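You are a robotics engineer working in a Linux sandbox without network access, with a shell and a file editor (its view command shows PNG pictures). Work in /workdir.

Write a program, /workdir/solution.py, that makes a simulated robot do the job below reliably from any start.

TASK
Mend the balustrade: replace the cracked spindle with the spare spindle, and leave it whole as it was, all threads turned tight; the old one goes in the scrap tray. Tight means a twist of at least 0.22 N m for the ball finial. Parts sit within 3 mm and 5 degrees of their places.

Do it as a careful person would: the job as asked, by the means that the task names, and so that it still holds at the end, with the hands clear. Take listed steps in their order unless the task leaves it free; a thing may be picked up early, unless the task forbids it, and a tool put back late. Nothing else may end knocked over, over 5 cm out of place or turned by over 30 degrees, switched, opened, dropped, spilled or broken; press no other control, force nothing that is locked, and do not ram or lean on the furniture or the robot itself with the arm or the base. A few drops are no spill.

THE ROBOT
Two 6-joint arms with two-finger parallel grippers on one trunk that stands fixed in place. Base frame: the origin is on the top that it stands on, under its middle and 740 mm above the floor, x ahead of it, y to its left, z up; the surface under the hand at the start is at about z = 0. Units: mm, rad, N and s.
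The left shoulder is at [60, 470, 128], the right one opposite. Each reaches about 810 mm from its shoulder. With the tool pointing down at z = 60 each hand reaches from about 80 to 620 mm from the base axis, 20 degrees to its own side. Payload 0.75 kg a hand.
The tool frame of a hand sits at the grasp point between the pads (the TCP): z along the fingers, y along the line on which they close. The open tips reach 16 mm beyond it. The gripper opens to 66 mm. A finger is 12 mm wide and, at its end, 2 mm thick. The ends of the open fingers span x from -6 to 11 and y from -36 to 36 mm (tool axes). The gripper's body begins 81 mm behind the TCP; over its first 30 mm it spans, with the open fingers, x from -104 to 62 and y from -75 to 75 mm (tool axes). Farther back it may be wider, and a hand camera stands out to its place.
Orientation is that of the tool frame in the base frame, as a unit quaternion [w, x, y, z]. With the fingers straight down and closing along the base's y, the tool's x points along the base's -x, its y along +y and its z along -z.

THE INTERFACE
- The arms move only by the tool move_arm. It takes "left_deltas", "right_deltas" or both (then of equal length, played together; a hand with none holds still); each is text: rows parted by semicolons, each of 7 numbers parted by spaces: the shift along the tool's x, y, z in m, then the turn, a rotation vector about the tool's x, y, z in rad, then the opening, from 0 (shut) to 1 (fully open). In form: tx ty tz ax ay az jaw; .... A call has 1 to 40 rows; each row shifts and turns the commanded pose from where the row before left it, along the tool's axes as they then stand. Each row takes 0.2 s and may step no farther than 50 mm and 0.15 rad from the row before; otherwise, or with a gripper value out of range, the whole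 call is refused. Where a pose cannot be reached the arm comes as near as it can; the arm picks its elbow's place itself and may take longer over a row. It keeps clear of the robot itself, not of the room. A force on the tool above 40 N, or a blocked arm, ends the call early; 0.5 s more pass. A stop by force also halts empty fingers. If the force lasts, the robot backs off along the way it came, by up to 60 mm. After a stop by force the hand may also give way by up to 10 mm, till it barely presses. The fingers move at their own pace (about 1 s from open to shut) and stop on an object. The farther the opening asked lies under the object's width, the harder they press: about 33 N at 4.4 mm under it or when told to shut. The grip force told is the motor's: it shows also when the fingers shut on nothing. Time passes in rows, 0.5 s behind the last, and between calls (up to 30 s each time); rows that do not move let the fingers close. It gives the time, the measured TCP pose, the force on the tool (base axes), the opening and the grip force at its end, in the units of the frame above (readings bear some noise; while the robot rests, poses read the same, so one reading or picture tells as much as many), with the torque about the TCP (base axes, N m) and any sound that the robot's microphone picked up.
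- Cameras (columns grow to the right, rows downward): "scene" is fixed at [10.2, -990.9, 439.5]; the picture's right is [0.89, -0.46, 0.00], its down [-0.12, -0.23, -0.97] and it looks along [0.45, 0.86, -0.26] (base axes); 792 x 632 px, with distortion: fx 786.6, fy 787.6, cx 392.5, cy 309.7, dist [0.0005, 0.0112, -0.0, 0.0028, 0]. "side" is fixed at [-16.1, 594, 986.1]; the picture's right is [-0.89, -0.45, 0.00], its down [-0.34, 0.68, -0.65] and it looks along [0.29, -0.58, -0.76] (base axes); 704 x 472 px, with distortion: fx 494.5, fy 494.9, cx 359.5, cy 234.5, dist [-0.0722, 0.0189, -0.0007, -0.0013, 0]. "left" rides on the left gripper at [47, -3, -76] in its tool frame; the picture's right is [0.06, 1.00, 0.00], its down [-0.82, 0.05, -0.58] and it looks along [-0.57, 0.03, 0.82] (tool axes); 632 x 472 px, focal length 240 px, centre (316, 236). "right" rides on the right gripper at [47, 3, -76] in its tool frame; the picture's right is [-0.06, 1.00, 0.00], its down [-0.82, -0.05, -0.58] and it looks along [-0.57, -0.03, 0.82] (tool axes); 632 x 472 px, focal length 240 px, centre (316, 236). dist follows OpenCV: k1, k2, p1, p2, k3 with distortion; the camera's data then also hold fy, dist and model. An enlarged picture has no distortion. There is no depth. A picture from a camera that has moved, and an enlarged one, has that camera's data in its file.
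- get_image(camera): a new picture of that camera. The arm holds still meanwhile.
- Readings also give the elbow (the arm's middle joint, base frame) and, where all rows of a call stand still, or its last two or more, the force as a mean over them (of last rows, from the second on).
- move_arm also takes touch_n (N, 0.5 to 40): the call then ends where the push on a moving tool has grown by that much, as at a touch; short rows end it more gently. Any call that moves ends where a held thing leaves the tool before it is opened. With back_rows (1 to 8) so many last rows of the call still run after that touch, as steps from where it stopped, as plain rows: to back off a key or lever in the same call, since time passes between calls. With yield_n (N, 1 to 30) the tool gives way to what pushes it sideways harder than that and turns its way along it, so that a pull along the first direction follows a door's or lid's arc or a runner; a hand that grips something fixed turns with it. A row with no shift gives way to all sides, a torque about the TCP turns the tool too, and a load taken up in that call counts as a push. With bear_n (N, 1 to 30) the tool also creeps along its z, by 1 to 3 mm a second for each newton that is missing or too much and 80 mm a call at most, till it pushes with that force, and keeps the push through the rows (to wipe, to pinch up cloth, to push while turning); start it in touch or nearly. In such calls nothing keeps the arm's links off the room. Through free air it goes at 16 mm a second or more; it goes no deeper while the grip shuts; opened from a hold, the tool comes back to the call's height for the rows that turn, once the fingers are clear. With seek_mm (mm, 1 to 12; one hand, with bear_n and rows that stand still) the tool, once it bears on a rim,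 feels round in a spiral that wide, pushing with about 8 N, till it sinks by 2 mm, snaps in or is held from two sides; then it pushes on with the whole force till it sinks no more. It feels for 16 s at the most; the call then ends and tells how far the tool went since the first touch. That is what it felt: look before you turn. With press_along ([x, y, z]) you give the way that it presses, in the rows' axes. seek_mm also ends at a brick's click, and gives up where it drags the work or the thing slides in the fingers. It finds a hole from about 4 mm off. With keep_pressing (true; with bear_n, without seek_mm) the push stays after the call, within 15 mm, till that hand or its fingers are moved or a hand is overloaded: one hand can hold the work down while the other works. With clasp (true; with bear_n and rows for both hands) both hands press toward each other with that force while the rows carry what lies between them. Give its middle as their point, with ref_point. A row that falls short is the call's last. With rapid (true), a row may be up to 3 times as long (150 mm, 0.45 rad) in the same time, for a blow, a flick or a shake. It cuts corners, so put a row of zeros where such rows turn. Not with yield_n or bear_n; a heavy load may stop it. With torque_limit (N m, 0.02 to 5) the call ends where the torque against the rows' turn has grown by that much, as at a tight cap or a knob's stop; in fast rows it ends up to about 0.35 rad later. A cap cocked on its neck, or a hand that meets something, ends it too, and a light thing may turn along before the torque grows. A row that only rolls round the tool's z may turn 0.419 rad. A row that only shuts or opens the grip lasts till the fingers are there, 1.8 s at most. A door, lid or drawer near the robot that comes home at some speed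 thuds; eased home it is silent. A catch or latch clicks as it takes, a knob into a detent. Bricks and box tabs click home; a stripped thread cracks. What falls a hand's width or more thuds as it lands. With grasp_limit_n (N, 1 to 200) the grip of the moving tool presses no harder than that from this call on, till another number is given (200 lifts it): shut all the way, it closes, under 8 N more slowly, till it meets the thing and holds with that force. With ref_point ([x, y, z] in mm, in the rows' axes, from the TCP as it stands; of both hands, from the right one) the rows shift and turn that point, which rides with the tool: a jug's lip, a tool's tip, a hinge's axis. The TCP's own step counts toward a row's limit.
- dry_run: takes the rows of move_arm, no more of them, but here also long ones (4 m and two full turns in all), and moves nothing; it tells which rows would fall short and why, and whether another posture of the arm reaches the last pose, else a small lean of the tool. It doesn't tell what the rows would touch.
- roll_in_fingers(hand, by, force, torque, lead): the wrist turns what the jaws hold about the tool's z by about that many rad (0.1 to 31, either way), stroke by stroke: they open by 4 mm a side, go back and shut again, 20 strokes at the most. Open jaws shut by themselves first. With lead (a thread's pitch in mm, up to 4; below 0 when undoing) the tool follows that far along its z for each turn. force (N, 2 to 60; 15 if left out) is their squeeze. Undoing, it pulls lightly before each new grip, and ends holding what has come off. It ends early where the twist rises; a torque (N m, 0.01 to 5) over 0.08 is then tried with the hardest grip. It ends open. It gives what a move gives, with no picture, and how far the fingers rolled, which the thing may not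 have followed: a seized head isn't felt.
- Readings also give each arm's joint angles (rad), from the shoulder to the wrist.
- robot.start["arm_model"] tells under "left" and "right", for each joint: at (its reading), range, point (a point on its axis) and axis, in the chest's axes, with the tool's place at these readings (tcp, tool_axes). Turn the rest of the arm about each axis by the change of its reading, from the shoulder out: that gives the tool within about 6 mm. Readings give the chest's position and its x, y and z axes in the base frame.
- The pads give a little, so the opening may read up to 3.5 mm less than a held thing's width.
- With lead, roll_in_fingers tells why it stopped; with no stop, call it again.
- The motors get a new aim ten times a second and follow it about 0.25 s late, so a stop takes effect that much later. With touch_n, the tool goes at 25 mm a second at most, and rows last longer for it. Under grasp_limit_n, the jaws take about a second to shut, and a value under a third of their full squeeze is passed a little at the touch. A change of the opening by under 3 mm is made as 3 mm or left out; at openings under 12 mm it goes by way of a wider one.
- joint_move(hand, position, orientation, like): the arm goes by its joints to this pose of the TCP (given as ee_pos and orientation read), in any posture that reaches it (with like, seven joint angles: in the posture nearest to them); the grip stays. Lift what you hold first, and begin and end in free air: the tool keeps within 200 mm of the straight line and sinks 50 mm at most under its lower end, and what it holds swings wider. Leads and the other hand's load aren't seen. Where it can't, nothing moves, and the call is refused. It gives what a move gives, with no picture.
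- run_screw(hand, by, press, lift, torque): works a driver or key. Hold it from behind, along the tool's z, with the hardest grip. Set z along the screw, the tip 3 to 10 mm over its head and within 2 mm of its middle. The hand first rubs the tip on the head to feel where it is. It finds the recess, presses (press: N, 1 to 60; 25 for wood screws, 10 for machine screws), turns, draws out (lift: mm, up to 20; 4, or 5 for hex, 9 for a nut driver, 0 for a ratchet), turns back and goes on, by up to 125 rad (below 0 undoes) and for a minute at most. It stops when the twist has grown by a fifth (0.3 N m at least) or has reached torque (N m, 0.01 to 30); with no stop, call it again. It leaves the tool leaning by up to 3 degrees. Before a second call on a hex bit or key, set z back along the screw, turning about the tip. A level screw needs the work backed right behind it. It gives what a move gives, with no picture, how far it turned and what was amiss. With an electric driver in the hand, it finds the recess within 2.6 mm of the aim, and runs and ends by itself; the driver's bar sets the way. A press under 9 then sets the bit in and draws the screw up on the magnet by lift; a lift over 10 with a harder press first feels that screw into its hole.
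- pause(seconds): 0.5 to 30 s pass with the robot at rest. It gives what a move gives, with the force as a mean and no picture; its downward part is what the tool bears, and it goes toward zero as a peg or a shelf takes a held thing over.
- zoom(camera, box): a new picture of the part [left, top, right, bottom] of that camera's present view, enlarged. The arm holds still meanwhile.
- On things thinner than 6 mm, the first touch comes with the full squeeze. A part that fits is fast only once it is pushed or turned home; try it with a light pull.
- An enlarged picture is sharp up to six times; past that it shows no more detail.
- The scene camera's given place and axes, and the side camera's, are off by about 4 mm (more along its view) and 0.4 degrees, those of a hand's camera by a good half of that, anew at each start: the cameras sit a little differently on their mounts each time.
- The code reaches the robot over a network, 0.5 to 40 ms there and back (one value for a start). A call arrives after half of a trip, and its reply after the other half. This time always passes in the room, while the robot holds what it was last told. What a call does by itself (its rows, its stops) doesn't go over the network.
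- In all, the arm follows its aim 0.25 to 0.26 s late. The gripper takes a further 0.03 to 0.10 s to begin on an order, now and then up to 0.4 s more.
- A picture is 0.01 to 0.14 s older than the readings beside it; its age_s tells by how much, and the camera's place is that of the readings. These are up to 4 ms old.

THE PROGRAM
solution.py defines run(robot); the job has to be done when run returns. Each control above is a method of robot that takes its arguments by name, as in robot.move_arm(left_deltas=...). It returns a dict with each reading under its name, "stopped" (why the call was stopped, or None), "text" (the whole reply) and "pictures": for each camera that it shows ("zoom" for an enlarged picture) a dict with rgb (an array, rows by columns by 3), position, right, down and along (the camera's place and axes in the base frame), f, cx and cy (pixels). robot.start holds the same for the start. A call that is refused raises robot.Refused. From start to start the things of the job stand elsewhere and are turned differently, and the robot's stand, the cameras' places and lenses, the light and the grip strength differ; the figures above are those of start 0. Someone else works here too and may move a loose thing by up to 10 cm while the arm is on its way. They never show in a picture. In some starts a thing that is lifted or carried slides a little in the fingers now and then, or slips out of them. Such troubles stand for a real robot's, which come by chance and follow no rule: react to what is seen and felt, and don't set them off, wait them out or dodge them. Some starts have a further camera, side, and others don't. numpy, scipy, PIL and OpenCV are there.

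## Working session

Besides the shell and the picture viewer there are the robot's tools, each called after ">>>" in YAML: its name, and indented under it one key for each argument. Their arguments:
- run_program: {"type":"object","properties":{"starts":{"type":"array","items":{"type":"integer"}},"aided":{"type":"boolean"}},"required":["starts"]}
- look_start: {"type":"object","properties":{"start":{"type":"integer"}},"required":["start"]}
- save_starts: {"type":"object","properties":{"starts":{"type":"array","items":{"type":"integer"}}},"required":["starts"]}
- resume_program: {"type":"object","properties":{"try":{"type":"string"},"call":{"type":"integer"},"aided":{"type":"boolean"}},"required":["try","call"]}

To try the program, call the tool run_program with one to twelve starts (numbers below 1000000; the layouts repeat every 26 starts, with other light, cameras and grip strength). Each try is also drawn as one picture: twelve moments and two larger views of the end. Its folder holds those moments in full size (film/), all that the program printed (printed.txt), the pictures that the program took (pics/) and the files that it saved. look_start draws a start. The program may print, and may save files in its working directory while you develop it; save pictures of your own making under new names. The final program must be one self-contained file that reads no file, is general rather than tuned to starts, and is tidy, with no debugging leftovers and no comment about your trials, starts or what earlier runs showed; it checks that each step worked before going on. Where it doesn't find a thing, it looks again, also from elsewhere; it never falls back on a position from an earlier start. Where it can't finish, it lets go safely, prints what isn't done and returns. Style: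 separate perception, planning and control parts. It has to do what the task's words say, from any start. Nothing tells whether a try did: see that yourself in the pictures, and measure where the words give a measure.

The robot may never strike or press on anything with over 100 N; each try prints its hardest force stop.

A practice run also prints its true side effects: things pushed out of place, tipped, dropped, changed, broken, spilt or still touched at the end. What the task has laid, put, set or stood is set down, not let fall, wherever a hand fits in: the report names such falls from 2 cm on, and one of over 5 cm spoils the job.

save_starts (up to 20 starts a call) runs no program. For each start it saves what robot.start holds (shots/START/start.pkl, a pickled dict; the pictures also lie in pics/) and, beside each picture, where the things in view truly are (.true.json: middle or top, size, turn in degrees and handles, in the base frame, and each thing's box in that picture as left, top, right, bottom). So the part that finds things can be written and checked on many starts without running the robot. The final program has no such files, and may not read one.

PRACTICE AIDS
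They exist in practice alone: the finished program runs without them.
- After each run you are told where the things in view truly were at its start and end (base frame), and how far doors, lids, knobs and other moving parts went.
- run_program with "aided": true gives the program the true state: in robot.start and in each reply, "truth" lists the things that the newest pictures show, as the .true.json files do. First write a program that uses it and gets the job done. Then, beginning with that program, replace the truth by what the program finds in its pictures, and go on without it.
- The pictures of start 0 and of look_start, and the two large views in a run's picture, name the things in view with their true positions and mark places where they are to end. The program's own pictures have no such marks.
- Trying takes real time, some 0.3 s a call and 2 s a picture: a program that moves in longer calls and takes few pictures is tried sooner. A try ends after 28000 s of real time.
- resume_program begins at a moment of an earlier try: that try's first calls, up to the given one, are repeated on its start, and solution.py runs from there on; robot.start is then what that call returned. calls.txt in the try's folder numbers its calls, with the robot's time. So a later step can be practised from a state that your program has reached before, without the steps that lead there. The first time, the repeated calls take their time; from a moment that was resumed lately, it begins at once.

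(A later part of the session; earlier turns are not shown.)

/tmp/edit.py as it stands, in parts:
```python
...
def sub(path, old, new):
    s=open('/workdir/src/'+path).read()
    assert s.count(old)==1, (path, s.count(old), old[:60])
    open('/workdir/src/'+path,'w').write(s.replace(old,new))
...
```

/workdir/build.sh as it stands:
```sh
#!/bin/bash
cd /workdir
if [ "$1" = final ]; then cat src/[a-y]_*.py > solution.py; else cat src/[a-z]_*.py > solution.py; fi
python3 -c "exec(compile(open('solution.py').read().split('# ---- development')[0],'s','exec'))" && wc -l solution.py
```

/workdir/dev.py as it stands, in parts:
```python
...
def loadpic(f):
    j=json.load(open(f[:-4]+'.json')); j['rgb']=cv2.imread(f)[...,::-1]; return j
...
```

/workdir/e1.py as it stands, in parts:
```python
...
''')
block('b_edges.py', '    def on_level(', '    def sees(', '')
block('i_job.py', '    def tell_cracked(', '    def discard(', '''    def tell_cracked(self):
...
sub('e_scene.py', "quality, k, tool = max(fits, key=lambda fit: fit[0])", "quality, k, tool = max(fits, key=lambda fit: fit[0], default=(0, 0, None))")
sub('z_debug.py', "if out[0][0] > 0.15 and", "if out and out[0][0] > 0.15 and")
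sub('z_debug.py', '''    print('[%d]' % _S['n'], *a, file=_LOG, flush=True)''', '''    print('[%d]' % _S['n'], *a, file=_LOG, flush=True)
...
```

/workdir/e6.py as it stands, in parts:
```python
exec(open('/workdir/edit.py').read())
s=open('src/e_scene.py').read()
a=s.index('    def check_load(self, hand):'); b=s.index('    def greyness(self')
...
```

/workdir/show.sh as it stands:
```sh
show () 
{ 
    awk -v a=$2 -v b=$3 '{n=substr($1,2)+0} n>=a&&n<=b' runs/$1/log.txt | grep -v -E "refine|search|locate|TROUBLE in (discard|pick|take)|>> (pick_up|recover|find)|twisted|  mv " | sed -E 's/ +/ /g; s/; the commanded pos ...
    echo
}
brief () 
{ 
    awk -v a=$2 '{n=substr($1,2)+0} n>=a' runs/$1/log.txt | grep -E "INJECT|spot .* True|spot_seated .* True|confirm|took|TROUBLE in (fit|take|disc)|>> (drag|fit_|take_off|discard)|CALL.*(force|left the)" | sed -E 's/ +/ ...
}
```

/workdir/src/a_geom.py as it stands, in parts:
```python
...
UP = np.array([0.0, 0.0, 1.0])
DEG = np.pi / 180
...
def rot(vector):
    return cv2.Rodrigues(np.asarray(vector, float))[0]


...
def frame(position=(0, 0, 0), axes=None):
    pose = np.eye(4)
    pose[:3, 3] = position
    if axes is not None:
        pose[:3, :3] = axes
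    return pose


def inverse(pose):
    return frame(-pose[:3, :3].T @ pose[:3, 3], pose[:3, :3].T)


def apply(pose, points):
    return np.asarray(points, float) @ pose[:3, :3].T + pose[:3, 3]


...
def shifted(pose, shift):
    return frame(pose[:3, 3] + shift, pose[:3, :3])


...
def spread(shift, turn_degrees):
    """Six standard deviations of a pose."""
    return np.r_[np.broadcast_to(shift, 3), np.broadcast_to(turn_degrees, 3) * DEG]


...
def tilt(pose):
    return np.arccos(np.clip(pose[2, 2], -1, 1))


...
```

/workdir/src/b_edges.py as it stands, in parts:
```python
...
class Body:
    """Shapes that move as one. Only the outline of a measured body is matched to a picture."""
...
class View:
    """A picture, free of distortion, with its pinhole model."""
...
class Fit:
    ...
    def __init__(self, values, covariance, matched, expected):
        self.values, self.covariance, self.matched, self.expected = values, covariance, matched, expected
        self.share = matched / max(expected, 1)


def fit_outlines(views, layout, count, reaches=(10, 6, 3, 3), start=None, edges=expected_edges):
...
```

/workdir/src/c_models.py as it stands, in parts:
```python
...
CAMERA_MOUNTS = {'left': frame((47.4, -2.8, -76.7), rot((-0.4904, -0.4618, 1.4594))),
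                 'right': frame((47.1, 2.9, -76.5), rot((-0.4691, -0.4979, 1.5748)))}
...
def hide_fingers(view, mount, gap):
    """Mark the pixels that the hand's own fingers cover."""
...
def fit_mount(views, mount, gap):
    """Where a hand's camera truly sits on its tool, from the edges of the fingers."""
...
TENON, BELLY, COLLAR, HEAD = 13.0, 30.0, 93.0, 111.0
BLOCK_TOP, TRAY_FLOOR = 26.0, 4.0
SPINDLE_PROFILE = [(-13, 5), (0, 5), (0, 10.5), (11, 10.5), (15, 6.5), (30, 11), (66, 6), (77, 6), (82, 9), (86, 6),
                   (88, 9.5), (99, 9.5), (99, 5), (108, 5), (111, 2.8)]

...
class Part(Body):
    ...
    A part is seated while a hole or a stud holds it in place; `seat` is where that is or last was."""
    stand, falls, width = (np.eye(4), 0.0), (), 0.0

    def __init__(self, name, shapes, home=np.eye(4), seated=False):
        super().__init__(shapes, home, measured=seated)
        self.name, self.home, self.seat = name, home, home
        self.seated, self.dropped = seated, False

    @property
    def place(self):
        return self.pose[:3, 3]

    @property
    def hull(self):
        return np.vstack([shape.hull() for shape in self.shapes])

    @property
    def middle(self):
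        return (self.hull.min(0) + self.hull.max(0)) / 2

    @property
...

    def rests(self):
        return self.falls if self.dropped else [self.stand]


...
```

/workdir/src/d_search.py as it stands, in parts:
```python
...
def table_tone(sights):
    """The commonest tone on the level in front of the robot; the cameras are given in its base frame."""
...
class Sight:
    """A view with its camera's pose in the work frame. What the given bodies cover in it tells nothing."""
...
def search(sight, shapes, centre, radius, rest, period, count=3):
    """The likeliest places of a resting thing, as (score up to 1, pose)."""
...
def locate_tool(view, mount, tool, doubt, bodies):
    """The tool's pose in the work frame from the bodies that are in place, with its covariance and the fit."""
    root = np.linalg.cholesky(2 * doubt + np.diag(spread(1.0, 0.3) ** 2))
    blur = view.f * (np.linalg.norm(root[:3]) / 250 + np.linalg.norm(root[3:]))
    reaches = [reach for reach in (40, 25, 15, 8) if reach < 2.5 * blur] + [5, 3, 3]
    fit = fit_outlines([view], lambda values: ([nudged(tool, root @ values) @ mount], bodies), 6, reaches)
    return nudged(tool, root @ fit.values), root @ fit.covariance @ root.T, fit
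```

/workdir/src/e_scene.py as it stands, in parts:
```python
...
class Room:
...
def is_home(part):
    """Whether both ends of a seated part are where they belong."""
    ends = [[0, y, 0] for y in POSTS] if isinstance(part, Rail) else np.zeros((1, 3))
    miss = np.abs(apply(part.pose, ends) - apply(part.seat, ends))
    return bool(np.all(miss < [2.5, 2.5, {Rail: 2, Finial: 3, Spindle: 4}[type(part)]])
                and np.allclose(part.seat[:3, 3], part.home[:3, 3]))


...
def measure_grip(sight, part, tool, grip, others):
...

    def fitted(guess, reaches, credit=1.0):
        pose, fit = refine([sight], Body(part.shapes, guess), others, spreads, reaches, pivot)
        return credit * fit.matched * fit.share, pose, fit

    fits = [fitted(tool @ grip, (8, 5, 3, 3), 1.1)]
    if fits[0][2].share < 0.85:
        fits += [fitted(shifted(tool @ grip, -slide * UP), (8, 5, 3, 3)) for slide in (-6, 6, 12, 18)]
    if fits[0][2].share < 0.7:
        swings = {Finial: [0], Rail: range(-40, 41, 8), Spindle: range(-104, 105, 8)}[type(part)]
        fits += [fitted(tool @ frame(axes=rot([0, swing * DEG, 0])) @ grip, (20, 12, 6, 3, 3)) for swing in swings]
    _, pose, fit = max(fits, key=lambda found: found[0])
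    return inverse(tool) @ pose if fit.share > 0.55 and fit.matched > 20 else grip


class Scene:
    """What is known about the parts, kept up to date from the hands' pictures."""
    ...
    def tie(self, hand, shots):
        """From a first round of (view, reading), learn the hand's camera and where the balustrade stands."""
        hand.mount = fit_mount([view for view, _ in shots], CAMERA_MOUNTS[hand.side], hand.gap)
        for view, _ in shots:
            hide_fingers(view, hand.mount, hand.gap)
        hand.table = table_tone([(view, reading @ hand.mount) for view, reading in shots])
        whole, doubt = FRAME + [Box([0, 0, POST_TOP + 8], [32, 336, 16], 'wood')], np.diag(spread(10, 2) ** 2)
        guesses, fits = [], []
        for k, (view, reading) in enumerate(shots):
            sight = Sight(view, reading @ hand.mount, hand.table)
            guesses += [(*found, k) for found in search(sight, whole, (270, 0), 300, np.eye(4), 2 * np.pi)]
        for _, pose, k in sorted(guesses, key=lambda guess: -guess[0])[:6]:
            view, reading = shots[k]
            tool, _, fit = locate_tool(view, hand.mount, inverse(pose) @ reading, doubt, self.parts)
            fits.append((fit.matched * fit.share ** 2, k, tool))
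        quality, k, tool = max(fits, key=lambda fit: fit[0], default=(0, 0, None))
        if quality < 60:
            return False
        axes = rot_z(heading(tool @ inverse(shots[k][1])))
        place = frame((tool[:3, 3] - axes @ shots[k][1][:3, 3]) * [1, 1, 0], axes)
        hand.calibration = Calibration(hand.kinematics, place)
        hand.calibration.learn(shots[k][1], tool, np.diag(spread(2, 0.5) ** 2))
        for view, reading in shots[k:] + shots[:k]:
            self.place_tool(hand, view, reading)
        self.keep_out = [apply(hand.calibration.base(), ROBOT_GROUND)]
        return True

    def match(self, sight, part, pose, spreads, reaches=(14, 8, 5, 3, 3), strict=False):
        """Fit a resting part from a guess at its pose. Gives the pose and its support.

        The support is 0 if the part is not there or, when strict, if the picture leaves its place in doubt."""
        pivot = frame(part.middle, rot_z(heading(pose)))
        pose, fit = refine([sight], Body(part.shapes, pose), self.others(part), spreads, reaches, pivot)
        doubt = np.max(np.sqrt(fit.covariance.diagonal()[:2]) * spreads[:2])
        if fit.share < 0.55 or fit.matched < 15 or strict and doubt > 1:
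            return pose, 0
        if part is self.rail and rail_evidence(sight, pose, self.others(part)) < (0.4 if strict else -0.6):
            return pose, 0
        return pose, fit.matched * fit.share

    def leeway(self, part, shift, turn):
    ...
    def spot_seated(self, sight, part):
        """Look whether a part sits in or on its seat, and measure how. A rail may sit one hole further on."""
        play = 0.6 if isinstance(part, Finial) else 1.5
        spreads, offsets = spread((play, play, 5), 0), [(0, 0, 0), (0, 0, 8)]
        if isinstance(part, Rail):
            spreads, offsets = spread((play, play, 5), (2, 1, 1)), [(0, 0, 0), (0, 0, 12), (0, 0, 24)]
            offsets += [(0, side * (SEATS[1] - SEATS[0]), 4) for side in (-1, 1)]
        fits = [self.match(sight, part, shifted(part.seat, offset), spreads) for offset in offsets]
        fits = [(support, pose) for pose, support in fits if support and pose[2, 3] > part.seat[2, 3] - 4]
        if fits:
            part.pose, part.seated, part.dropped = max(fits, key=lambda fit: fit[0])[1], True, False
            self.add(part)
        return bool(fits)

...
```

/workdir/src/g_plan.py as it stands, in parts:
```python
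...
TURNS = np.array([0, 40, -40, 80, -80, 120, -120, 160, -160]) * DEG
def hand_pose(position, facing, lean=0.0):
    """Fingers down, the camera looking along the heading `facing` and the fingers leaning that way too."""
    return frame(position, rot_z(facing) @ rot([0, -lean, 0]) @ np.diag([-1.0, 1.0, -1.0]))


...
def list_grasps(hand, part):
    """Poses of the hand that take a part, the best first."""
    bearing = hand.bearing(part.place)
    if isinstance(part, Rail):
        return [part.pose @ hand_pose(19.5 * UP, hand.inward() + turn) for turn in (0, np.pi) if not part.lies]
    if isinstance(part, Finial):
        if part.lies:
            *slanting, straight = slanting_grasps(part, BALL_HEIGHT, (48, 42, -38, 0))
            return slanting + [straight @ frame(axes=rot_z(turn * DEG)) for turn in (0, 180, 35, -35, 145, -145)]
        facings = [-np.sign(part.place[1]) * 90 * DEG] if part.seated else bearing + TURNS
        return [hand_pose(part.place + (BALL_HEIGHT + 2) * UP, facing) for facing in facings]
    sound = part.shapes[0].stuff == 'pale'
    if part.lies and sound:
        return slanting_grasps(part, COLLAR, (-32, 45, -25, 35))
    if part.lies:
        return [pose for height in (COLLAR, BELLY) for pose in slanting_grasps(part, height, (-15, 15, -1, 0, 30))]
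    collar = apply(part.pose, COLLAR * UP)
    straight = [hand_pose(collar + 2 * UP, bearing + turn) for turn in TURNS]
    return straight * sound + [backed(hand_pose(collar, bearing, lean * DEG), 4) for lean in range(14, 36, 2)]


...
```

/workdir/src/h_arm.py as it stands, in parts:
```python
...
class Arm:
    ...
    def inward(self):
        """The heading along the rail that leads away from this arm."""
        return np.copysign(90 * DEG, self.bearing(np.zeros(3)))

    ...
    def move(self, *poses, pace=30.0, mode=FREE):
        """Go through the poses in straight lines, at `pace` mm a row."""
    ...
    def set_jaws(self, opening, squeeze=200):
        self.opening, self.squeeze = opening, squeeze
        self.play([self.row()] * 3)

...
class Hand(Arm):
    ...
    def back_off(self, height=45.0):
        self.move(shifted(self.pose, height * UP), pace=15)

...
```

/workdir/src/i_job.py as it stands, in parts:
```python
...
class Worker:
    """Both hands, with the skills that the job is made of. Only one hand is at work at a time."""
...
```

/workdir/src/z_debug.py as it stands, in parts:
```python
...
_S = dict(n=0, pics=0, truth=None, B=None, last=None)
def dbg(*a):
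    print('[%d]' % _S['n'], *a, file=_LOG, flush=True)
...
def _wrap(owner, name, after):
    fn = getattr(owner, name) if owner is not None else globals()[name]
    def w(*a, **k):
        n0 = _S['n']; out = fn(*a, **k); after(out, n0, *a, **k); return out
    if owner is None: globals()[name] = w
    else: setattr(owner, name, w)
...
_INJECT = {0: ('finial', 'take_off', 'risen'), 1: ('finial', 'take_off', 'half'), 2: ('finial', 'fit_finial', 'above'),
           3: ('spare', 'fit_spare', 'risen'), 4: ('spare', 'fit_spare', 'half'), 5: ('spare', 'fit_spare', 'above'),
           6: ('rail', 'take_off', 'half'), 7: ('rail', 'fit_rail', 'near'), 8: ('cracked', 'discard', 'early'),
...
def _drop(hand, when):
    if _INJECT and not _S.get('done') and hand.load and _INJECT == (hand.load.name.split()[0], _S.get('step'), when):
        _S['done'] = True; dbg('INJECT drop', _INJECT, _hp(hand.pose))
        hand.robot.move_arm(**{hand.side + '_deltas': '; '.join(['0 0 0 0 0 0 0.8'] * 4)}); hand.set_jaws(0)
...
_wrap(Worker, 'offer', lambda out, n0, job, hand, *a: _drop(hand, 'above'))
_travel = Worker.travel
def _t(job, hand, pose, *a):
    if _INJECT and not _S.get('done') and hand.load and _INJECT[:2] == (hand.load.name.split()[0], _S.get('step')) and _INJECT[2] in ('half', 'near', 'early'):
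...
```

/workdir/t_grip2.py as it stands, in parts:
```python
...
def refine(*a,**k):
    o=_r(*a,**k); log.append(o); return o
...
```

```bash
cd /workdir && python3 - <<'EOF'
import glob,re,numpy as np,collections
d=collections.defaultdict(list)
for f in glob.glob('runs/01[56]*/log.txt'):
    L=open(f).read().split('\n')
    for i,l in enumerate(L):
        m=re.search(r'^\[(\d+)\]\s+load (\w+)',l)
        if m:
            c=[(int(a[1]),float(a[2])) for k in L[max(0,i-30):i] if k.startswith('['+m[1]+']') and 'refine' in k for a in [re.search(r' n (\d+) share (\S+)',k)]]
            if c: d[m[2]].append(max(c,key=lambda x:x[0]*x[1]))
for k,v in d.items(): v=np.array(v); g=v[v[:,1]>.55]; print(k,len(v),len(g),np.percentile(g[:,0],[0,5,50]),np.percentile(v[:,1],[5,25,50]))
EOF
sed -n '/^def search/,/^def refine/p' src/d_search.py; sed -n '/^class Sight/,/^def top_samples/p' src/d_search.py; cat edit.py
```

```text
finial 244 244 [33.   40.15 59.5 ] [0.66   0.8775 0.95  ]
rail 124 124 [226.   244.15 297.  ] [0.8515 0.9    0.96  ]
cracked 40 40 [58.   62.95 80.5 ] [0.8515 0.91   0.94  ]
spare 41 41 [17. 18. 52.] [0.69 0.84 0.91]
def search(sight, shapes, centre, radius, rest, period, count=3):
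    """The likeliest places of a resting thing, as (score up to 1, pose)."""
    samples, step = top_samples(shapes, rest)
    step = max(step, radius / 50)
    across = spaced(-radius, radius, step)
    places = np.stack([*np.meshgrid(across, across), np.zeros((len(across), len(across)))], -1).reshape(-1, 3)
    places = places[np.linalg.norm(places, axis=1) <= radius] + [*centre[:2], 0]
    stuff, points, _ = max(samples[:-2], key=lambda sample: len(sample[1]))
    core = points[np.argsort(np.linalg.norm(points[:, :2], axis=1))[:24:3]]
    likely = np.mean(sight.likeness(stuff, places[:, None] + core) > 0, axis=1)
    places = places[np.argsort(-likely)[:min(np.count_nonzero(likely), 900)]]
    turns = np.arange(0, max(period, 0.01), 7.5 * DEG)
    scores = np.array([sum(weight * sight.likeness(name, places[:, None] + points @ rot_z(turn).T).sum(1)
                           for name, points, weight in samples) for turn in turns])
    found = []
    for _ in range(count if len(places) else 0):
        k, n = np.unravel_index(scores.argmax(), scores.shape)
        found.append((scores[k, n], frame(places[n], rot_z(turns[k])) @ rest))
        alike = np.abs(wrapped(turns - turns[k], period or 1)) < 0.8
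        scores[np.ix_(alike, np.linalg.norm(places - places[n], axis=1) < 2.5 * step)] = -1
    return found


def refine(sights, body, others, spreads, reaches=(8, 5, 3, 3), pivot=np.eye(4)):
class Sight:
    """A view with its camera's pose in the work frame. What the given bodies cover in it tells nothing."""

    def __init__(self, view, camera, table, covers=()):
        self.view, self.camera, self.table = view, camera, table
        self.hidden, self.maps = view.blind | view.silhouette(camera, covers), {}

    def past(self, covers):
        return Sight(self.view, self.camera, self.table, covers)

    def likeness(self, stuff, points):
        """At each point, from -1 (something else shows there) over 0 (out of view) to 1 (this stuff shows)."""
        if stuff not in self.maps:
            lit, shaded = STUFF_TONES[stuff] / TONE_NOISE
            offset = (tones(cv2.GaussianBlur(self.view.rgb, (0, 0), 0.8)) - self.table) / TONE_NOISE - lit
            share = np.clip(offset @ (shaded - lit) / np.sum((shaded - lit) ** 2), 0, 1)
            square = np.sum((offset - share[..., None] * (shaded - lit)) ** 2, -1)
            self.maps[stuff] = np.pad(np.where(self.hidden, 0, 2 / (1 + (square / 7) ** 2) - 1), 1)
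        spot = np.clip(self.view.project(self.camera, points) + 1.5, 0, self.view.size + 1).astype(int)
        return self.maps[stuff][spot[..., 1], spot[..., 0]]


def top_samples(shapes, rest):
import re,sys
def sub(path, old, new):
    s=open('/workdir/src/'+path).read()
    assert s.count(old)==1, (path, s.count(old), old[:60])
    open('/workdir/src/'+path,'w').write(s.replace(old,new))
def block(path, start, end, new):
    """replace from the line containing start up to (not including) the line containing end (None: EOF)"""
    s=open('/workdir/src/'+path).read()
    assert s.count(start)==1, (path, s.count(start), start)
    a=s.rfind('\n',0,s.index(start))+1
    if end is None: b=len(s)
    else:
        b=s.index(end,s.index(start)+len(start)); b=s.rfind('\n',0,b)+1
    open('/workdir/src/'+path,'w').write(s[:a]+new+s[b:])
```

```bash
cd /workdir && cat > e7.py <<'EOF'
exec(open('/workdir/edit.py').read())
sub('e_scene.py','''    def fitted(guess, reaches, credit=1.0):
        pose, fit = refine([sight], Body(part.shapes, guess), others, spreads, reaches, pivot)
        return credit * fit.matched * fit.share, pose, fit

    fits = [fitted(tool @ grip, (8, 5, 3, 3), 1.1)]
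    if fits[0][2].share < 0.85:
        fits += [fitted(shifted(tool @ grip, -slide * UP), (8, 5, 3, 3)) for slide in (-6, 6, 12, 18)]
    if fits[0][2].share < 0.7:
        swings = {Finial: [0], Rail: range(-40, 41, 8), Spindle: range(-104, 105, 8)}[type(part)]
        fits += [fitted(tool @ frame(axes=rot([0, swing * DEG, 0])) @ grip, (20, 12, 6, 3, 3)) for swing in swings]
    _, pose, fit = max(fits, key=lambda found: found[0])
    return inverse(tool) @ pose if fit.share > 0.55 and fit.matched > 20 else grip
''','''    def fitted(guess, reaches=(8, 5, 3, 3)):
        return refine([sight], Body(part.shapes, guess), others, spreads, reaches, pivot)

    pose, fit = fitted(tool @ grip)
    rivals = [fitted(shifted(tool @ grip, -slide * UP)) for slide in (-6, 6, 12, 18) if fit.share < 0.85]
    swings = {Finial: [0], Rail: range(-40, 41, 8), Spindle: range(-104, 105, 8)}[type(part)]
    rivals += [fitted(tool @ frame(axes=rot([0, swing * DEG, 0])) @ grip, (20, 12, 6, 3, 3))
               for swing in swings if fit.share < 0.7]
    better = [rival for rival in rivals if rival[1].matched > 28 and rival[1].support > 1.1 * fit.support]
    pose, fit = max(better, key=lambda rival: rival[1].support, default=(pose, fit))
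    return inverse(tool) @ pose if fit.share > 0.55 and fit.matched > 20 else grip
''')
sub('b_edges.py','''        self.share = matched / max(expected, 1)
''','''        self.share = matched / max(expected, 1)
        self.support = matched * self.share
''')
sub('e_scene.py','        return pose, fit.matched * fit.share\n','        return pose, fit.support\n')
sub('e_scene.py','fits.append((fit.matched * fit.share ** 2, k, tool))','fits.append((fit.support * fit.share, k, tool))')
sub('e_scene.py','''                and np.allclose(part.seat[:3, 3], part.home[:3, 3]))''','''                and np.allclose(part.seat[:3, 3], part.home[:3, 3]) and not part.leans)''')
sub('e_scene.py','''        """Look whether a part sits in or on its seat, and measure how. A rail may sit one hole further on."""
''','''        """Look whether a part sits in or on its seat, and measure how.

        A rail may sit one hole further on; a spindle may lean on a neighbour, its tenon in the mouth of the hole."""
''')
sub('e_scene.py','''        fits = [(support, pose) for pose, support in fits if support and pose[2, 3] > part.seat[2, 3] - 4]
''','''        if isinstance(part, Spindle):
            leaning = [part.seat @ frame((0, 4 * side, 8), rot([-side * 25 * DEG, 0, 0])) for side in (-1, 1)]
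            leaning = [self.match(sight, part, pose, spread(2, (5, 3, 0))) for pose in leaning]
            fits += [(pose, support) for pose, support in leaning if tilt(pose) > LEANING]
        fits = [(support, pose) for pose, support in fits if support and pose[2, 3] > part.seat[2, 3] - 4]
''')
sub('c_models.py','''    def rests(self):''','''    @property
    def leans(self):
        return LEANING < tilt(self.pose) and not self.lies

    def rests(self):''')
sub('c_models.py','''BLOCK_TOP, TRAY_FLOOR = 26.0, 4.0
''','''BLOCK_TOP, TRAY_FLOOR = 26.0, 4.0
LEANING = 12 * DEG
''')
sub('g_plan.py','''    straight = [hand_pose(collar + 2 * UP, bearing + turn) for turn in TURNS]
''','''    if part.leans and part.seated:
        return [hand_pose(collar + 5 * UP, hand.inward() + turn) for turn in (0, np.pi)]
    straight = [hand_pose(collar + 2 * UP, bearing + turn) for turn in TURNS]
''')
sub('z_debug.py',"5: ('spare', 'fit_spare', 'above')","5: ('spare', 'fit_spare', 'lean')")
sub('z_debug.py',"_travel = Worker.travel\n","""def _lean(out, n0, job, hand, *a):
    if _INJECT and not _S.get('done') and hand.load and _INJECT == (hand.load.name.split()[0], _S.get('step'), 'lean'):
        hand.move(shifted(out, -3 * UP), pace=4); tip = apply(hand.load.pose, -TENON * UP); side = 1 if _START % 2 else -1
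        hand.move(frame(tip, rot([side * 13 * DEG, 0, 0])) @ frame(-tip) @ shifted(out, -3 * UP), pace=4); _drop(hand, 'lean')
_wrap(Worker, 'offer', _lean)
_travel = Worker.travel
""")
EOF
python3 e7.py; sed -n '/^def spread/,/^def /p' src/a_geom.py; grep -n "matched \* " src/*.py; ./build.sh; python3 undefined.py
cat > t_lean.py <<'EOF'
exec(open('/workdir/dev.py').read())
P='/workdir/runs/021_start2054/pics/'
rights=sorted(glob.glob(P+'*_right.png'))[1:7]
mount=fit_mount([View(loadpic(f)) for f in rights],CAMERA_MOUNTS['right'],66.0)
def cam_of(j): return frame(np.array(j['position'])-[285,-100,0],np.array([j['right'],j['down'],j['along']]).T)
vs=[]
for f in rights:
    j=loadpic(f); v=View(j); hide_fingers(v,mount,66.); vs.append((v,cam_of(j)))
table=table_tone(vs)
for n in (411,428,447,458,472):
    j=loadpic(P+'%d_right.png'%n); v=View(j); hide_fingers(v,mount,66.0)
    sc=Scene(); sc.parts=[sc.frame]+[sc.spindles[k] for k in (0,2,3)]
    tool,cov,fit=locate_tool(v,mount,cam_of(j)@inverse(CAMERA_MOUNTS['right']),np.diag(spread(8,2)**2),sc.parts)
    s=Sight(v,tool@mount,table); p=sc.spare; p.seat=p.home=sc.spindles[1].home; p.dropped=True
    print(n,fit.share,fit.matched,sc.spot_seated(s,p),apply(p.pose,p.middle),tilt(p.pose)/DEG,is_home(p))
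EOF
python3 t_lean.py
```

```text
def spread(shift, turn_degrees):
    """Six standard deviations of a pose."""
    return np.r_[np.broadcast_to(shift, 3), np.broadcast_to(turn_degrees, 3) * DEG]


def heading(pose):
src/b_edges.py:302:        self.support = matched * self.share
2241 solution.py
undefined {}
unused []
long []
411 0.975609756097561 160 True [ 0.37 -4.01 74.31] 25.628703287596633 False
428 0.9754601226993865 159 True [ 0.5  -3.55 74.64] 26.050407421702744 False
447 0.9754601226993865 159 True [ 0.19 -3.56 74.65] 25.94462620643473 False
458 0.9937888198757764 160 True [ 0.53 -2.85 74.89] 25.188470323394817 False
472 0.9867549668874173 149 True [ 0.21 -3.98 74.13] 25.527817999113076 False
```

>>> run_program:
  starts: [1534,1547]
  aided: true

```text
start 1534: the program ran to its end; ended at 1240 s after 705 calls; force stops 0; side effects: none; picture: runs/024_start1534/film.png
truly, at the start (base frame, mm): spindle middle [285.0, -13.0, 71.0], turned -90.0 degrees; spindle middle [285.0, -71.0, 71.0], turned -90.0 degrees; spare spindle middle [375.0, -353.0, 75.0], turned -71.0 degrees; spindle middle [285.0, -187.0, 71.0], turned -90.0 degrees; top rail middle [285.0, -100.0, 130.0], turned -90.0 degrees; ball finial middle [285.0, 45.0, 159.0], turned -90.0 degrees; ball finial middle [285.0, -245.0, 159.0], turned -90.0 degrees; cracked spindle middle [285.0, -129.0, 71.0], turned -90.0 degrees; gallery scrap top [285.0, 245.0, 4.0], turned -90.0 degrees; drilled block middle [375.0, -353.0, 13.0], turned -71.0 degrees; scrap tray middle [285.0, 245.0, 18.0], turned -90.0 degrees; leaflet middle [616.0, -407.0, 133.0], turned -102.0 degrees
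truly, at the end (base frame, mm): spindle middle [285.0, -13.0, 71.0], turned -90.0 degrees; spindle middle [285.0, -71.0, 71.0], turned -90.0 degrees; spare spindle middle [285.0, -129.0, 71.0], turned -18.0 degrees; spindle middle [285.0, -187.0, 71.0], turned -90.0 degrees; top rail middle [285.0, -100.0, 130.0], turned -90.0 degrees; ball finial middle [285.0, 45.0, 160.0], turned 99.0 degrees; ball finial middle [285.0, -245.0, 160.0], turned 94.0 degrees; cracked spindle middle [284.0, 251.0, 14.0], turned -3.0 degrees; gallery scrap top [285.0, 244.0, 4.0], turned -90.0 degrees; drilled block middle [375.0, -353.0, 13.0], turned -71.0 degrees; scrap tray middle [285.0, 244.0, 18.0], turned -90.0 degrees; leaflet middle [616.0, -407.0, 133.0], turned -102.0 degrees

start 1547: the program ran to its end; ended at 1282 s after 702 calls; force stops 0; side effects: none; picture: runs/024_start1547/film.png
truly, at the start (base frame, mm): spindle middle [135.0, -13.0, 71.0], turned -90.0 degrees; spindle middle [135.0, -71.0, 71.0], turned -90.0 degrees; spare spindle middle [9.0, -256.0, 75.0], turned -102.0 degrees; spindle middle [135.0, -187.0, 71.0], turned -90.0 degrees; top rail middle [135.0, -100.0, 130.0], turned -90.0 degrees; ball finial middle [135.0, 45.0, 159.0], turned -90.0 degrees; ball finial middle [135.0, -245.0, 159.0], turned -90.0 degrees; cracked spindle middle [135.0, -129.0, 71.0], turned -90.0 degrees; gallery scrap top [135.0, 245.0, 4.0], turned -90.0 degrees; leaflet middle [392.0, -386.0, 133.0], turned -106.0 degrees; drilled block middle [9.0, -256.0, 13.0], turned -102.0 degrees; scrap tray middle [135.0, 245.0, 18.0], turned -90.0 degrees
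truly, at the end (base frame, mm): spindle middle [135.0, -13.0, 71.0], turned -90.0 degrees; spindle middle [135.0, -71.0, 71.0], turned -90.0 degrees; spare spindle middle [135.0, -129.0, 71.0], turned -110.0 degrees; spindle middle [135.0, -187.0, 71.0], turned -90.0 degrees; top rail middle [135.0, -101.0, 130.0], turned -90.0 degrees; ball finial middle [135.0, 45.0, 159.0], turned 70.0 degrees; ball finial middle [135.0, -245.0, 160.0], turned -121.0 degrees; cracked spindle middle [135.0, 264.0, 14.0], turned 177.0 degrees; gallery scrap top [135.0, 245.0, 4.0], turned -90.0 degrees; leaflet middle [392.0, -386.0, 133.0], turned -106.0 degrees; scrap tray middle [135.0, 245.0, 18.0], turned -90.0 degrees; drilled block middle [9.0, -256.0, 13.0], turned -102.0 degrees
```

```bash
cd /workdir && . ./show.sh; for r in 024_start1534 024_start1547; do n=$(grep INJECT runs/$r/log.txt | head -1 | sed -E 's/^\[([0-9]+)\].*/\1/'); show $r $n $((n+42)) 170 | grep -v route | head -16; done
```

```text
[367] INJECT drop ('spare', 'fit_spare', 'lean') [ -0.3 -6.2 122.5] face 90.0 tilt 13.4
[369] TROUBLE in fit_spare the spare spindle slipped out of the fingers
[371] >> fit_spare
[374] spot_seated spare spindle True [ 0.5 -28.7 21.1] rv[0. 0. 0.] tilt 0 mid [ 0.5 -28.7 70.1] spare spindle [ 0. -29. 71.] yaw -15.0 tilt 0
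[374] >> reach_for spare spindle
[384] took spare spindle gap 16.5 grip [-0.2 0.3 94.2] rv[ 134.3 -119.8 0.2] [1. 1.1 0.9 0.6 0.6 0.6]
[392] load spare [ -0.2 -26.7 59.4] rv[1.4 0.2 0.2] corr [-2.1 0. -1.3] [-0.1 -1.1 0. ] mid [ -0.1 -27.9 108.4] spare spindle [ 0. -28. 109.] yaw -14.0 tilt 2
[393] >> offer right
[395] load spare [ 0.5 -28.1 48.9] rv[ 0.1 -0.1 -6.7] corr [-0.1 -0.1 -0. ] [ 0.1 -0.1 -0. ] mid [ 0.4 -28.1 97.9] spare spindle [ 0. -29. 98.] yaw -20.0 tilt 0

[365] INJECT drop ('spare', 'fit_spare', 'lean') [ -0.8 -52.3 121.9] face 90.4 tilt 12.4
[374] >> inspect spare spindle
[378] spot_seated spare spindle True [ -0.8 -28.8 24.1] rv[0. 0. 0.] tilt 0 mid [ -0.8 -28.8 73.1] spare spindle [ 0. -29. 71.] yaw -110.0 tilt 0
[378] >> fit_rail
[381] evidence 1.4 [154.2 52.1 -0.9] top rail [154. 52. 8.] yaw -90.0 tilt 0
[381] spot rail True [154.2 52.1 0. ] rv[ 0. 0. -0.2] tilt 0 mid [154.2 52.1 8. ] top rail [154. 52. 8.] yaw -90.0 tilt 0
[381] >> reach_for rail
[384] evidence 0.0 [153.5 52.7 -0.2] top rail [154. 52. 8.] yaw -90.0 tilt 0
[384] confirm rail True [153.5 52.7 0. ] rv[ 0. 0. -0.1] tilt 0 mid [153.5 52.7 8. ] top rail [154. 52. 8.] yaw -90.0 tilt 0
[390] took rail gap 31.2 grip [-1.4 -0.4 19.4] rv[-127. 127.2 0. ] [0.8 0.6 1.3 0.6 0.7 0.7]
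[398] load rail [152.8 52.3 39.6] rv[ 0.1 -0.1 -0.5] corr [-0.4 0.3 0.7] [ 0.1 -0. 0.1] mid [152.8 52.3 47.6] top rail [153. 51. 48.] yaw -91.0 tilt 0
[400] >> offer right
[403] load rail [ 0. 0.8 162.2] rv[0.3 0.3 0.1] corr [-0.1 0.1 0.1] [-0.3 -0.2 -0. ] mid [ 0.1 0.7 170.2] top rail [ 0. 0. 171.] yaw -90.0 tilt 0
```

```bash
cd /workdir && python3 - <<'EOF'
exec(open('/workdir/edit.py').read())
sub('z_debug.py','side * 13 * DEG','side * 21 * DEG')
sub('z_debug.py',"@ shifted(out, -3 * UP), pace=4); _drop","@ shifted(out, -1 * UP), pace=4); _drop")
EOF
./build.sh
```

```text
2241 solution.py
```

>>> run_program:
  starts: [1560,1573]
  aided: true

```text
start 1560: the program ran to its end; ended at 1215 s after 683 calls; force stops 0; side effects: none; picture: runs/025_start1560/film.png
truly, at the start (base frame, mm): spindle middle [285.0, -13.0, 71.0], turned -90.0 degrees; spindle middle [285.0, -71.0, 71.0], turned -90.0 degrees; spare spindle middle [375.0, -353.0, 75.0], turned -71.0 degrees; spindle middle [285.0, -187.0, 71.0], turned -90.0 degrees; top rail middle [285.0, -100.0, 130.0], turned -90.0 degrees; ball finial middle [285.0, 45.0, 159.0], turned -90.0 degrees; ball finial middle [285.0, -245.0, 159.0], turned -90.0 degrees; cracked spindle middle [285.0, -129.0, 71.0], turned -90.0 degrees; gallery scrap top [285.0, 245.0, 4.0], turned -90.0 degrees; drilled block middle [375.0, -353.0, 13.0], turned -71.0 degrees; scrap tray middle [285.0, 245.0, 18.0], turned -90.0 degrees
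truly, at the end (base frame, mm): spindle middle [285.0, -13.0, 71.0], turned -90.0 degrees; spindle middle [285.0, -71.0, 71.0], turned -90.0 degrees; spare spindle middle [285.0, -129.0, 71.0], turned -4.0 degrees; spindle middle [285.0, -187.0, 71.0], turned -90.0 degrees; top rail middle [285.0, -99.0, 130.0], turned -90.0 degrees; ball finial middle [285.0, 45.0, 160.0], turned 97.0 degrees; ball finial middle [285.0, -245.0, 160.0], turned 96.0 degrees; cracked spindle middle [287.0, 249.0, 14.0], turned -3.0 degrees; gallery scrap top [289.0, 245.0, 4.0], turned -91.0 degrees; drilled block middle [374.0, -353.0, 13.0], turned -71.0 degrees; scrap tray middle [289.0, 245.0, 18.0], turned -91.0 degrees; leaflet middle [616.0, -407.0, 133.0], turned -102.0 degrees

start 1573: the program ran to its end; ended at 1244 s after 674 calls; force stops 0; side effects: none; picture: runs/025_start1573/film.png
truly, at the start (base frame, mm): spindle middle [135.0, -13.0, 71.0], turned -90.0 degrees; spindle middle [135.0, -71.0, 71.0], turned -90.0 degrees; spare spindle middle [9.0, -256.0, 75.0], turned -102.0 degrees; spindle middle [135.0, -187.0, 71.0], turned -90.0 degrees; top rail middle [135.0, -100.0, 130.0], turned -90.0 degrees; ball finial middle [135.0, 45.0, 159.0], turned -90.0 degrees; ball finial middle [135.0, -245.0, 159.0], turned -90.0 degrees; cracked spindle middle [135.0, -129.0, 71.0], turned -90.0 degrees; leaflet middle [392.0, -386.0, 133.0], turned -106.0 degrees; drilled block middle [9.0, -256.0, 13.0], turned -102.0 degrees; scrap tray middle [135.0, 245.0, 18.0], turned -90.0 degrees
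truly, at the end (base frame, mm): spindle middle [135.0, -13.0, 71.0], turned -90.0 degrees; spindle middle [135.0, -71.0, 71.0], turned -90.0 degrees; spare spindle middle [135.0, -129.0, 71.0], turned -114.0 degrees; spindle middle [135.0, -187.0, 71.0], turned -90.0 degrees; top rail middle [136.0, -101.0, 130.0], turned -90.0 degrees; ball finial middle [135.0, 45.0, 159.0], turned -148.0 degrees; ball finial middle [135.0, -245.0, 159.0], turned 32.0 degrees; cracked spindle middle [128.0, 264.0, 14.0], turned 177.0 degrees; leaflet middle [392.0, -386.0, 133.0], turned -106.0 degrees; scrap tray middle [127.0, 246.0, 18.0], turned -91.0 degrees; drilled block middle [9.0, -257.0, 13.0], turned -102.0 degrees
```

```bash
cd /workdir && . ./show.sh; for r in 025_start1560 025_start1573; do n=$(grep INJECT runs/$r/log.txt | head -1 | sed -E 's/^\[([0-9]+)\].*/\1/'); show $r $n $((n+62)) 170 | grep -v route | head -16; done
```

```text
[353] INJECT drop ('spare', 'fit_spare', 'lean') [ 2. 6.1 119.5] face 89.8 tilt 22.7
[361] >> offer right
[364] load spare [ -1.8 -23.1 48.4] rv[ 2.8 -3.2 88.3] corr [-4.1 -0.6 0.9] [ 0.4 -3.6 0. ] mid [ -2. -26.4 97.3] spare spindle [ -2. -27. 97.] yaw -3.0 tilt 3
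[378] >> inspect spare spindle
[383] spot_seated spare spindle True [ -0.1 -28.9 22.5] rv[0. 0. 0.] tilt 0 mid [ -0.1 -28.9 71.5] spare spindle [ 0. -29. 71.] yaw -4.0 tilt 0
[383] >> fit_rail
[386] evidence 1.6 [-127.2 -8.2 0.2] top rail [-127. -8. 8.] yaw -90.0 tilt 0
[386] spot rail True [-127.2 -8.2 0. ] rv[ 0. 0. -0.3] tilt 0 mid [-127.2 -8.2 8. ] top rail [-127. -8. 8.] yaw -90.0 tilt 0
[386] >> reach_for rail
[389] evidence 0.0 [-127.3 -7.9 0. ] top rail [-127. -8. 8.] yaw -90.0 tilt 0
[389] confirm rail True [-127.3 -7.9 0. ] rv[ 0. 0. -0.3] tilt 0 mid [-127.3 -7.9 8. ] top rail [-127. -8. 8.] yaw -90.0 tilt 0
[395] took rail gap 31.1 grip [-1.5 -0.5 17.3] rv[-126.8 127.3 -0.2] [0.8 1. 0.9 0.6 0.7 0.6]
[403] load rail [-127.5 -7.8 40.5] rv[ 0.7 -0. -0.2] corr [-0.2 0.6 -0.8] [-0.2 -0.3 0.1] mid [-127.5 -7.9 48.5] top rail [-127. -8. 48.] yaw -90.0 tilt 1
[405] >> offer right
[408] load rail [ 0.4 0.8 162.3] rv[0.2 0.3 0. ] corr [ 0. -0. -0.2] [-0.1 0. -0. ] mid [ 0.5 0.8 170.3] top rail [ 0. 0. 170.] yaw -90.0 tilt 0

[371] INJECT drop ('spare', 'fit_spare', 'lean') [ -1.1 -66.8 122.6] face 89.9 tilt 20.5
[380] >> inspect spare spindle
[384] spot_seated spare spindle True [ -0.3 -29. 24.1] rv[0. 0. 0.] tilt 0 mid [ -0.3 -29. 73.1] spare spindle [ 0. -29. 71.] yaw -114.0 tilt 0
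[384] >> fit_rail
[388] evidence 1.6 [153.5 42.6 -0.8] top rail [153. 43. 8.] yaw -90.0 tilt 0
[388] spot rail True [153.5 42.6 0. ] rv[0. 0. 0.4] tilt 0 mid [153.5 42.6 8. ] top rail [153. 43. 8.] yaw -90.0 tilt 0
[388] >> reach_for rail
[392] evidence 0.0 [153.2 43.3 -0.4] top rail [153. 43. 8.] yaw -90.0 tilt 0
[392] confirm rail True [153.2 43.3 0. ] rv[0. 0. 0.4] tilt 0 mid [153.2 43.3 8. ] top rail [153. 43. 8.] yaw -90.0 tilt 0
[398] took rail gap 31.1 grip [-0.6 -0.2 19.9] rv[ 127.1 -127.4 -0. ] [0.6 1.1 1.4 1.5 1.3 0.8]
[407] load rail [152.8 43.2 42.4] rv[-0. 0.1 0.3] corr [-0.4 0.2 0.4] [-0. 0. 0.1] mid [152.8 43.2 50.4] top rail [153. 43. 51.] yaw -90.0 tilt 0
[409] >> offer right
[411] load rail [ -0.3 0.2 164.3] rv[ 0.3 0. -0.1] corr [-0. 0.1 0. ] [-0.5 -0.1 -0.1] mid [ -0.3 0.1 172.3] top rail [ 0. 0. 173.] yaw -90.0 tilt 0
[420] load rail [ -0.6 -0. 141.5] rv[-0.1 0. -0.1] corr [-0.1 0. 0.1] [-0.2 0. 0.1] mid [ -0.6 -0. 149.5] top rail [ -1. -1. 150.] yaw -90.0 tilt 1
```

```bash
cd /workdir && python3 - <<'EOF'
exec(open('/workdir/edit.py').read())
sub('z_debug.py',"pace=4); _drop(hand, 'lean')","pace=4); _S['done'] = True; dbg('INJECT lean')\n        hand.set_jaws(40); hand.back_off(45); hand.set_jaws(0)")
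EOF
./build.sh
```

```text
2242 solution.py
```

>>> run_program:
  starts: [1586,1599]
  aided: true

```text
start 1586: the program ran to its end; ended at 1242 s after 703 calls; force stops 0; side effects: none; picture: runs/026_start1586/film.png
truly, at the start (base frame, mm): spindle middle [285.0, -13.0, 71.0], turned -90.0 degrees; spindle middle [285.0, -71.0, 71.0], turned -90.0 degrees; spare spindle middle [375.0, -353.0, 75.0], turned -71.0 degrees; spindle middle [285.0, -187.0, 71.0], turned -90.0 degrees; top rail middle [285.0, -100.0, 130.0], turned -90.0 degrees; ball finial middle [285.0, 45.0, 159.0], turned -90.0 degrees; ball finial middle [285.0, -245.0, 159.0], turned -90.0 degrees; cracked spindle middle [285.0, -129.0, 71.0], turned -90.0 degrees; gallery scrap top [285.0, 245.0, 4.0], turned -90.0 degrees; drilled block middle [375.0, -353.0, 13.0], turned -71.0 degrees; scrap tray middle [285.0, 245.0, 18.0], turned -90.0 degrees
truly, at the end (base frame, mm): spindle middle [285.0, -13.0, 71.0], turned -90.0 degrees; spindle middle [285.0, -71.0, 71.0], turned -90.0 degrees; spare spindle middle [285.0, -129.0, 71.0], turned -2.0 degrees; spindle middle [285.0, -187.0, 71.0], turned -90.0 degrees; top rail middle [286.0, -100.0, 130.0], turned -90.0 degrees; ball finial middle [285.0, 45.0, 159.0], turned 92.0 degrees; ball finial middle [285.0, -245.0, 159.0], turned 80.0 degrees; cracked spindle middle [285.0, 251.0, 14.0], turned -3.0 degrees; gallery scrap top [285.0, 245.0, 4.0], turned -90.0 degrees; drilled block middle [374.0, -353.0, 13.0], turned -71.0 degrees; scrap tray middle [285.0, 245.0, 18.0], turned -90.0 degrees; leaflet middle [616.0, -407.0, 133.0], turned -102.0 degrees

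start 1599: the program ran to its end; ended at 1288 s after 711 calls; force stops 0; side effects: none; picture: runs/026_start1599/film.png
truly, at the start (base frame, mm): spindle middle [135.0, -13.0, 71.0], turned -90.0 degrees; spindle middle [135.0, -71.0, 71.0], turned -90.0 degrees; spare spindle middle [9.0, -256.0, 75.0], turned -102.0 degrees; spindle middle [135.0, -187.0, 71.0], turned -90.0 degrees; top rail middle [135.0, -100.0, 130.0], turned -90.0 degrees; ball finial middle [135.0, 45.0, 159.0], turned -90.0 degrees; ball finial middle [135.0, -245.0, 159.0], turned -90.0 degrees; cracked spindle middle [135.0, -129.0, 71.0], turned -90.0 degrees; gallery scrap top [135.0, 245.0, 4.0], turned -90.0 degrees; leaflet middle [392.0, -386.0, 133.0], turned -106.0 degrees; scrap tray middle [135.0, 245.0, 18.0], turned -90.0 degrees; drilled block middle [9.0, -256.0, 13.0], turned -102.0 degrees
truly, at the end (base frame, mm): spindle middle [135.0, -13.0, 71.0], turned -90.0 degrees; spindle middle [135.0, -71.0, 71.0], turned -90.0 degrees; spare spindle middle [135.0, -129.0, 71.0], turned 71.0 degrees; spindle middle [135.0, -187.0, 71.0], turned -90.0 degrees; top rail middle [135.0, -101.0, 130.0], turned -90.0 degrees; ball finial middle [135.0, 45.0, 159.0], turned -150.0 degrees; ball finial middle [135.0, -245.0, 159.0], turned 93.0 degrees; cracked spindle middle [135.0, 263.0, 14.0], turned 178.0 degrees; gallery scrap top [135.0, 245.0, 4.0], turned -90.0 degrees; leaflet middle [392.0, -386.0, 133.0], turned -106.0 degrees; scrap tray middle [135.0, 245.0, 18.0], turned -90.0 degrees; drilled block middle [9.0, -257.0, 13.0], turned -102.0 degrees
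```

```bash
cd /workdir && . ./show.sh; for r in 026_start1586 026_start1599; do n=$(grep INJECT runs/$r/log.txt | head -1 | sed -E 's/^\[([0-9]+)\].*/\1/'); show $r $n $((n+62)) 170 | grep -v route | head -14; done
```

```text
[356] INJECT lean
[359] TROUBLE in fit_spare the spare spindle slipped out of the fingers
[361] >> fit_spare
[364] spot_seated spare spindle True [ 0.8 -25.1 27.7] rv[-19.5 1.7 0.4] tilt 20 mid [ 2.1 -8.7 73.8] spare spindle [ 2. -10. 77.] yaw -3.0 tilt 19
[364] >> reach_for spare spindle
[374] took spare spindle gap 17.2 grip [31.2 4.2 93.1] rv[ 115.4 -116.4 -18.3] [0.9 0.9 1.3 1. 0.6 0.7]
[381] load spare [ 2.9 -24.2 65.4] rv[-18.5 1.8 0.4] corr [-0.6 -1.1 -3.1] [-0.2 -1.1 -0. ] mid [ 4.3 -8.7 111.9] spare spindle [ 4. -9. 112.] yaw -2.0 tilt 19
[384] >> offer right
[386] load spare [ 1.3 -27.3 49.6] rv[ 0.7 -0.2 0.7] corr [ 0.1 -0.3 -0.5] [ 0. -0.3 -0. ] mid [ 1.1 -27.9 98.6] spare spindle [ 1. -28. 98.] yaw -2.0 tilt 0
[400] >> inspect spare spindle
[405] spot_seated spare spindle True [ -0.1 -29.5 22.9] rv[0. 0. 0.] tilt 0 mid [ -0.1 -29.5 71.9] spare spindle [ 0. -29. 71.] yaw -2.0 tilt 0
[405] >> fit_rail
[408] evidence 1.7 [-126.5 -8.9 0.2] top rail [-127. -8. 8.] yaw -90.0 tilt 0
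[408] spot rail True [-126.5 -8.9 0. ] rv[ 0. 0. -0.1] tilt 0 mid [-126.5 -8.9 8. ] top rail [-127. -8. 8.] yaw -90.0 tilt 0
[365] INJECT lean
[368] TROUBLE in fit_spare the spare spindle slipped out of the fingers
[370] >> fit_spare
[373] spot_seated spare spindle True [ -0.3 -32.7 29.6] rv[21.7 0.1 -0. ] tilt 22 mid [ -0.3 -50.8 75.1] spare spindle [ 0. -51. 76.] yaw -111.0 tilt 22
[373] >> reach_for spare spindle
[383] took spare spindle gap 16.7 grip [34.5 -0.1 90.6] rv[-115.4 -115.7 21.8] [0.9 0.8 1.3 1.4 0.7 1.4]
[390] load spare [ 0.1 -32.6 64. ] rv[22.4 0.3 -0.2] corr [ 1.4 -0.3 -1.6] [ 0.3 0.9 -0. ] mid [ 0.3 -51.2 109.3] spare spindle [ 0. -51. 110.] yaw -111.0 tilt 22
[393] >> offer right
[395] load spare [ 0.8 -27.5 49.5] rv[ -0.4 -1.2 179.8] corr [ 0.1 -0.1 -1. ] [ 0.2 -0.4 -0. ] mid [ 0.6 -28.2 98.5] spare spindle [ 1. -29. 98.] yaw 70.0 tilt 0
[409] >> inspect spare spindle
[414] spot_seated spare spindle True [ -0.1 -28.9 22.7] rv[0. 0. 0.] tilt 0 mid [ -0.1 -28.9 71.7] spare spindle [ 0. -29. 71.] yaw 71.0 tilt 0
[414] >> fit_rail
[418] evidence 1.2 [153.6 51.6 -0.5] top rail [153. 52. 8.] yaw -90.0 tilt 0
[418] evidence -2.0 [154.4 33.2 -2. ] top rail [153. 52. 8.] yaw -90.0 tilt 0
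```

```bash
cd /workdir && python3 - <<'EOF'
import glob,re,numpy as np
for f in sorted(glob.glob('runs/02[2-6]*/log.txt')):
    T=open(f).read(); out=[]
    for part in T.split('>> run_down')[1:]:
        a,b=part.split('>> tighten')[0],part.split('>> tighten')[1].split('>> fit_finial')[0]
        g=lambda s:[float(m.split(',')[-1]) for m in re.findall(r'twisted .*\[([^\[\]]*)\]$',s,re.M)]
        i,t=g(a),g(b); out.append('idle %s | tighten n=%d first %s last %s'%(i[:5],len(t),t[:2],t[-4:]))
    print(f.split('/')[1],'crack' in re.sub('cracked','',T),*out,sep='\n   ')
EOF
```

```text
022_start2054
   False
   idle [0.02, 0.02, 0.06, 0.08, 0.05] | tighten n=13 first [0.13, 0.38] last [0.35, 0.35, 0.38, 0.45]
   idle [0.09, 0.07, 0.05, 0.04, 0.06] | tighten n=8 first [0.14, 0.2] last [0.38, 0.37, 0.37, 0.44]
024_start1534
   False
   idle [0.09, 0.06, 0.04, 0.09, 0.09] | tighten n=4 first [0.19, 0.4] last [0.19, 0.4, 0.41, 0.46]
   idle [0.04, 0.03, 0.06, 0.05, 0.12] | tighten n=9 first [0.28, 0.25] last [0.35, 0.37, 0.36, 0.43]
024_start1547
   False
   idle [0.04, 0.05, 0.09, 0.08, 0.03] | tighten n=5 first [0.25, 0.29] last [0.29, 0.34, 0.37, 0.4]
   idle [0.07, 0.06, 0.07, 0.08, 0.07] | tighten n=22 first [0.17, 0.33] last [0.29, 0.3, 0.41, 0.47]
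025_start1560
   False
   idle [0.07, 0.0, 0.03, 0.08, 0.06] | tighten n=4 first [0.36, 0.36] last [0.36, 0.36, 0.43, 0.44]
   idle [0.06, 0.04, 0.05, 0.08, 0.07] | tighten n=10 first [0.06, 0.15] last [0.18, 0.37, 0.35, 0.41]
025_start1573
   False
   idle [0.05, 0.04, 0.08, 0.04, 0.04] | tighten n=3 first [0.39, 0.41] last [0.39, 0.41, 0.42]
   idle [0.1, 0.05, 0.06, 0.02, 0.04] | tighten n=4 first [0.21, 0.41] last [0.21, 0.41, 0.46, 0.48]
026_start1586
   False
   idle [0.07, 0.04, 0.08, 0.05, 0.03] | tighten n=17 first [0.25, 0.39] last [0.31, 0.37, 0.4, 0.43]
   idle [0.07, 0.05, 0.07, 0.08, 0.09] | tighten n=3 first [0.38, 0.42] last [0.38, 0.42, 0.43]
026_start1599
   False
   idle [0.08, 0.07, 0.08, 0.07, 0.05] | tighten n=5 first [0.3, 0.33] last [0.33, 0.34, 0.41, 0.43]
   idle [0.08, 0.06, 0.07, 0.05, 0.04] | tighten n=5 first [0.23, 0.32] last [0.32, 0.38, 0.39, 0.41]
```

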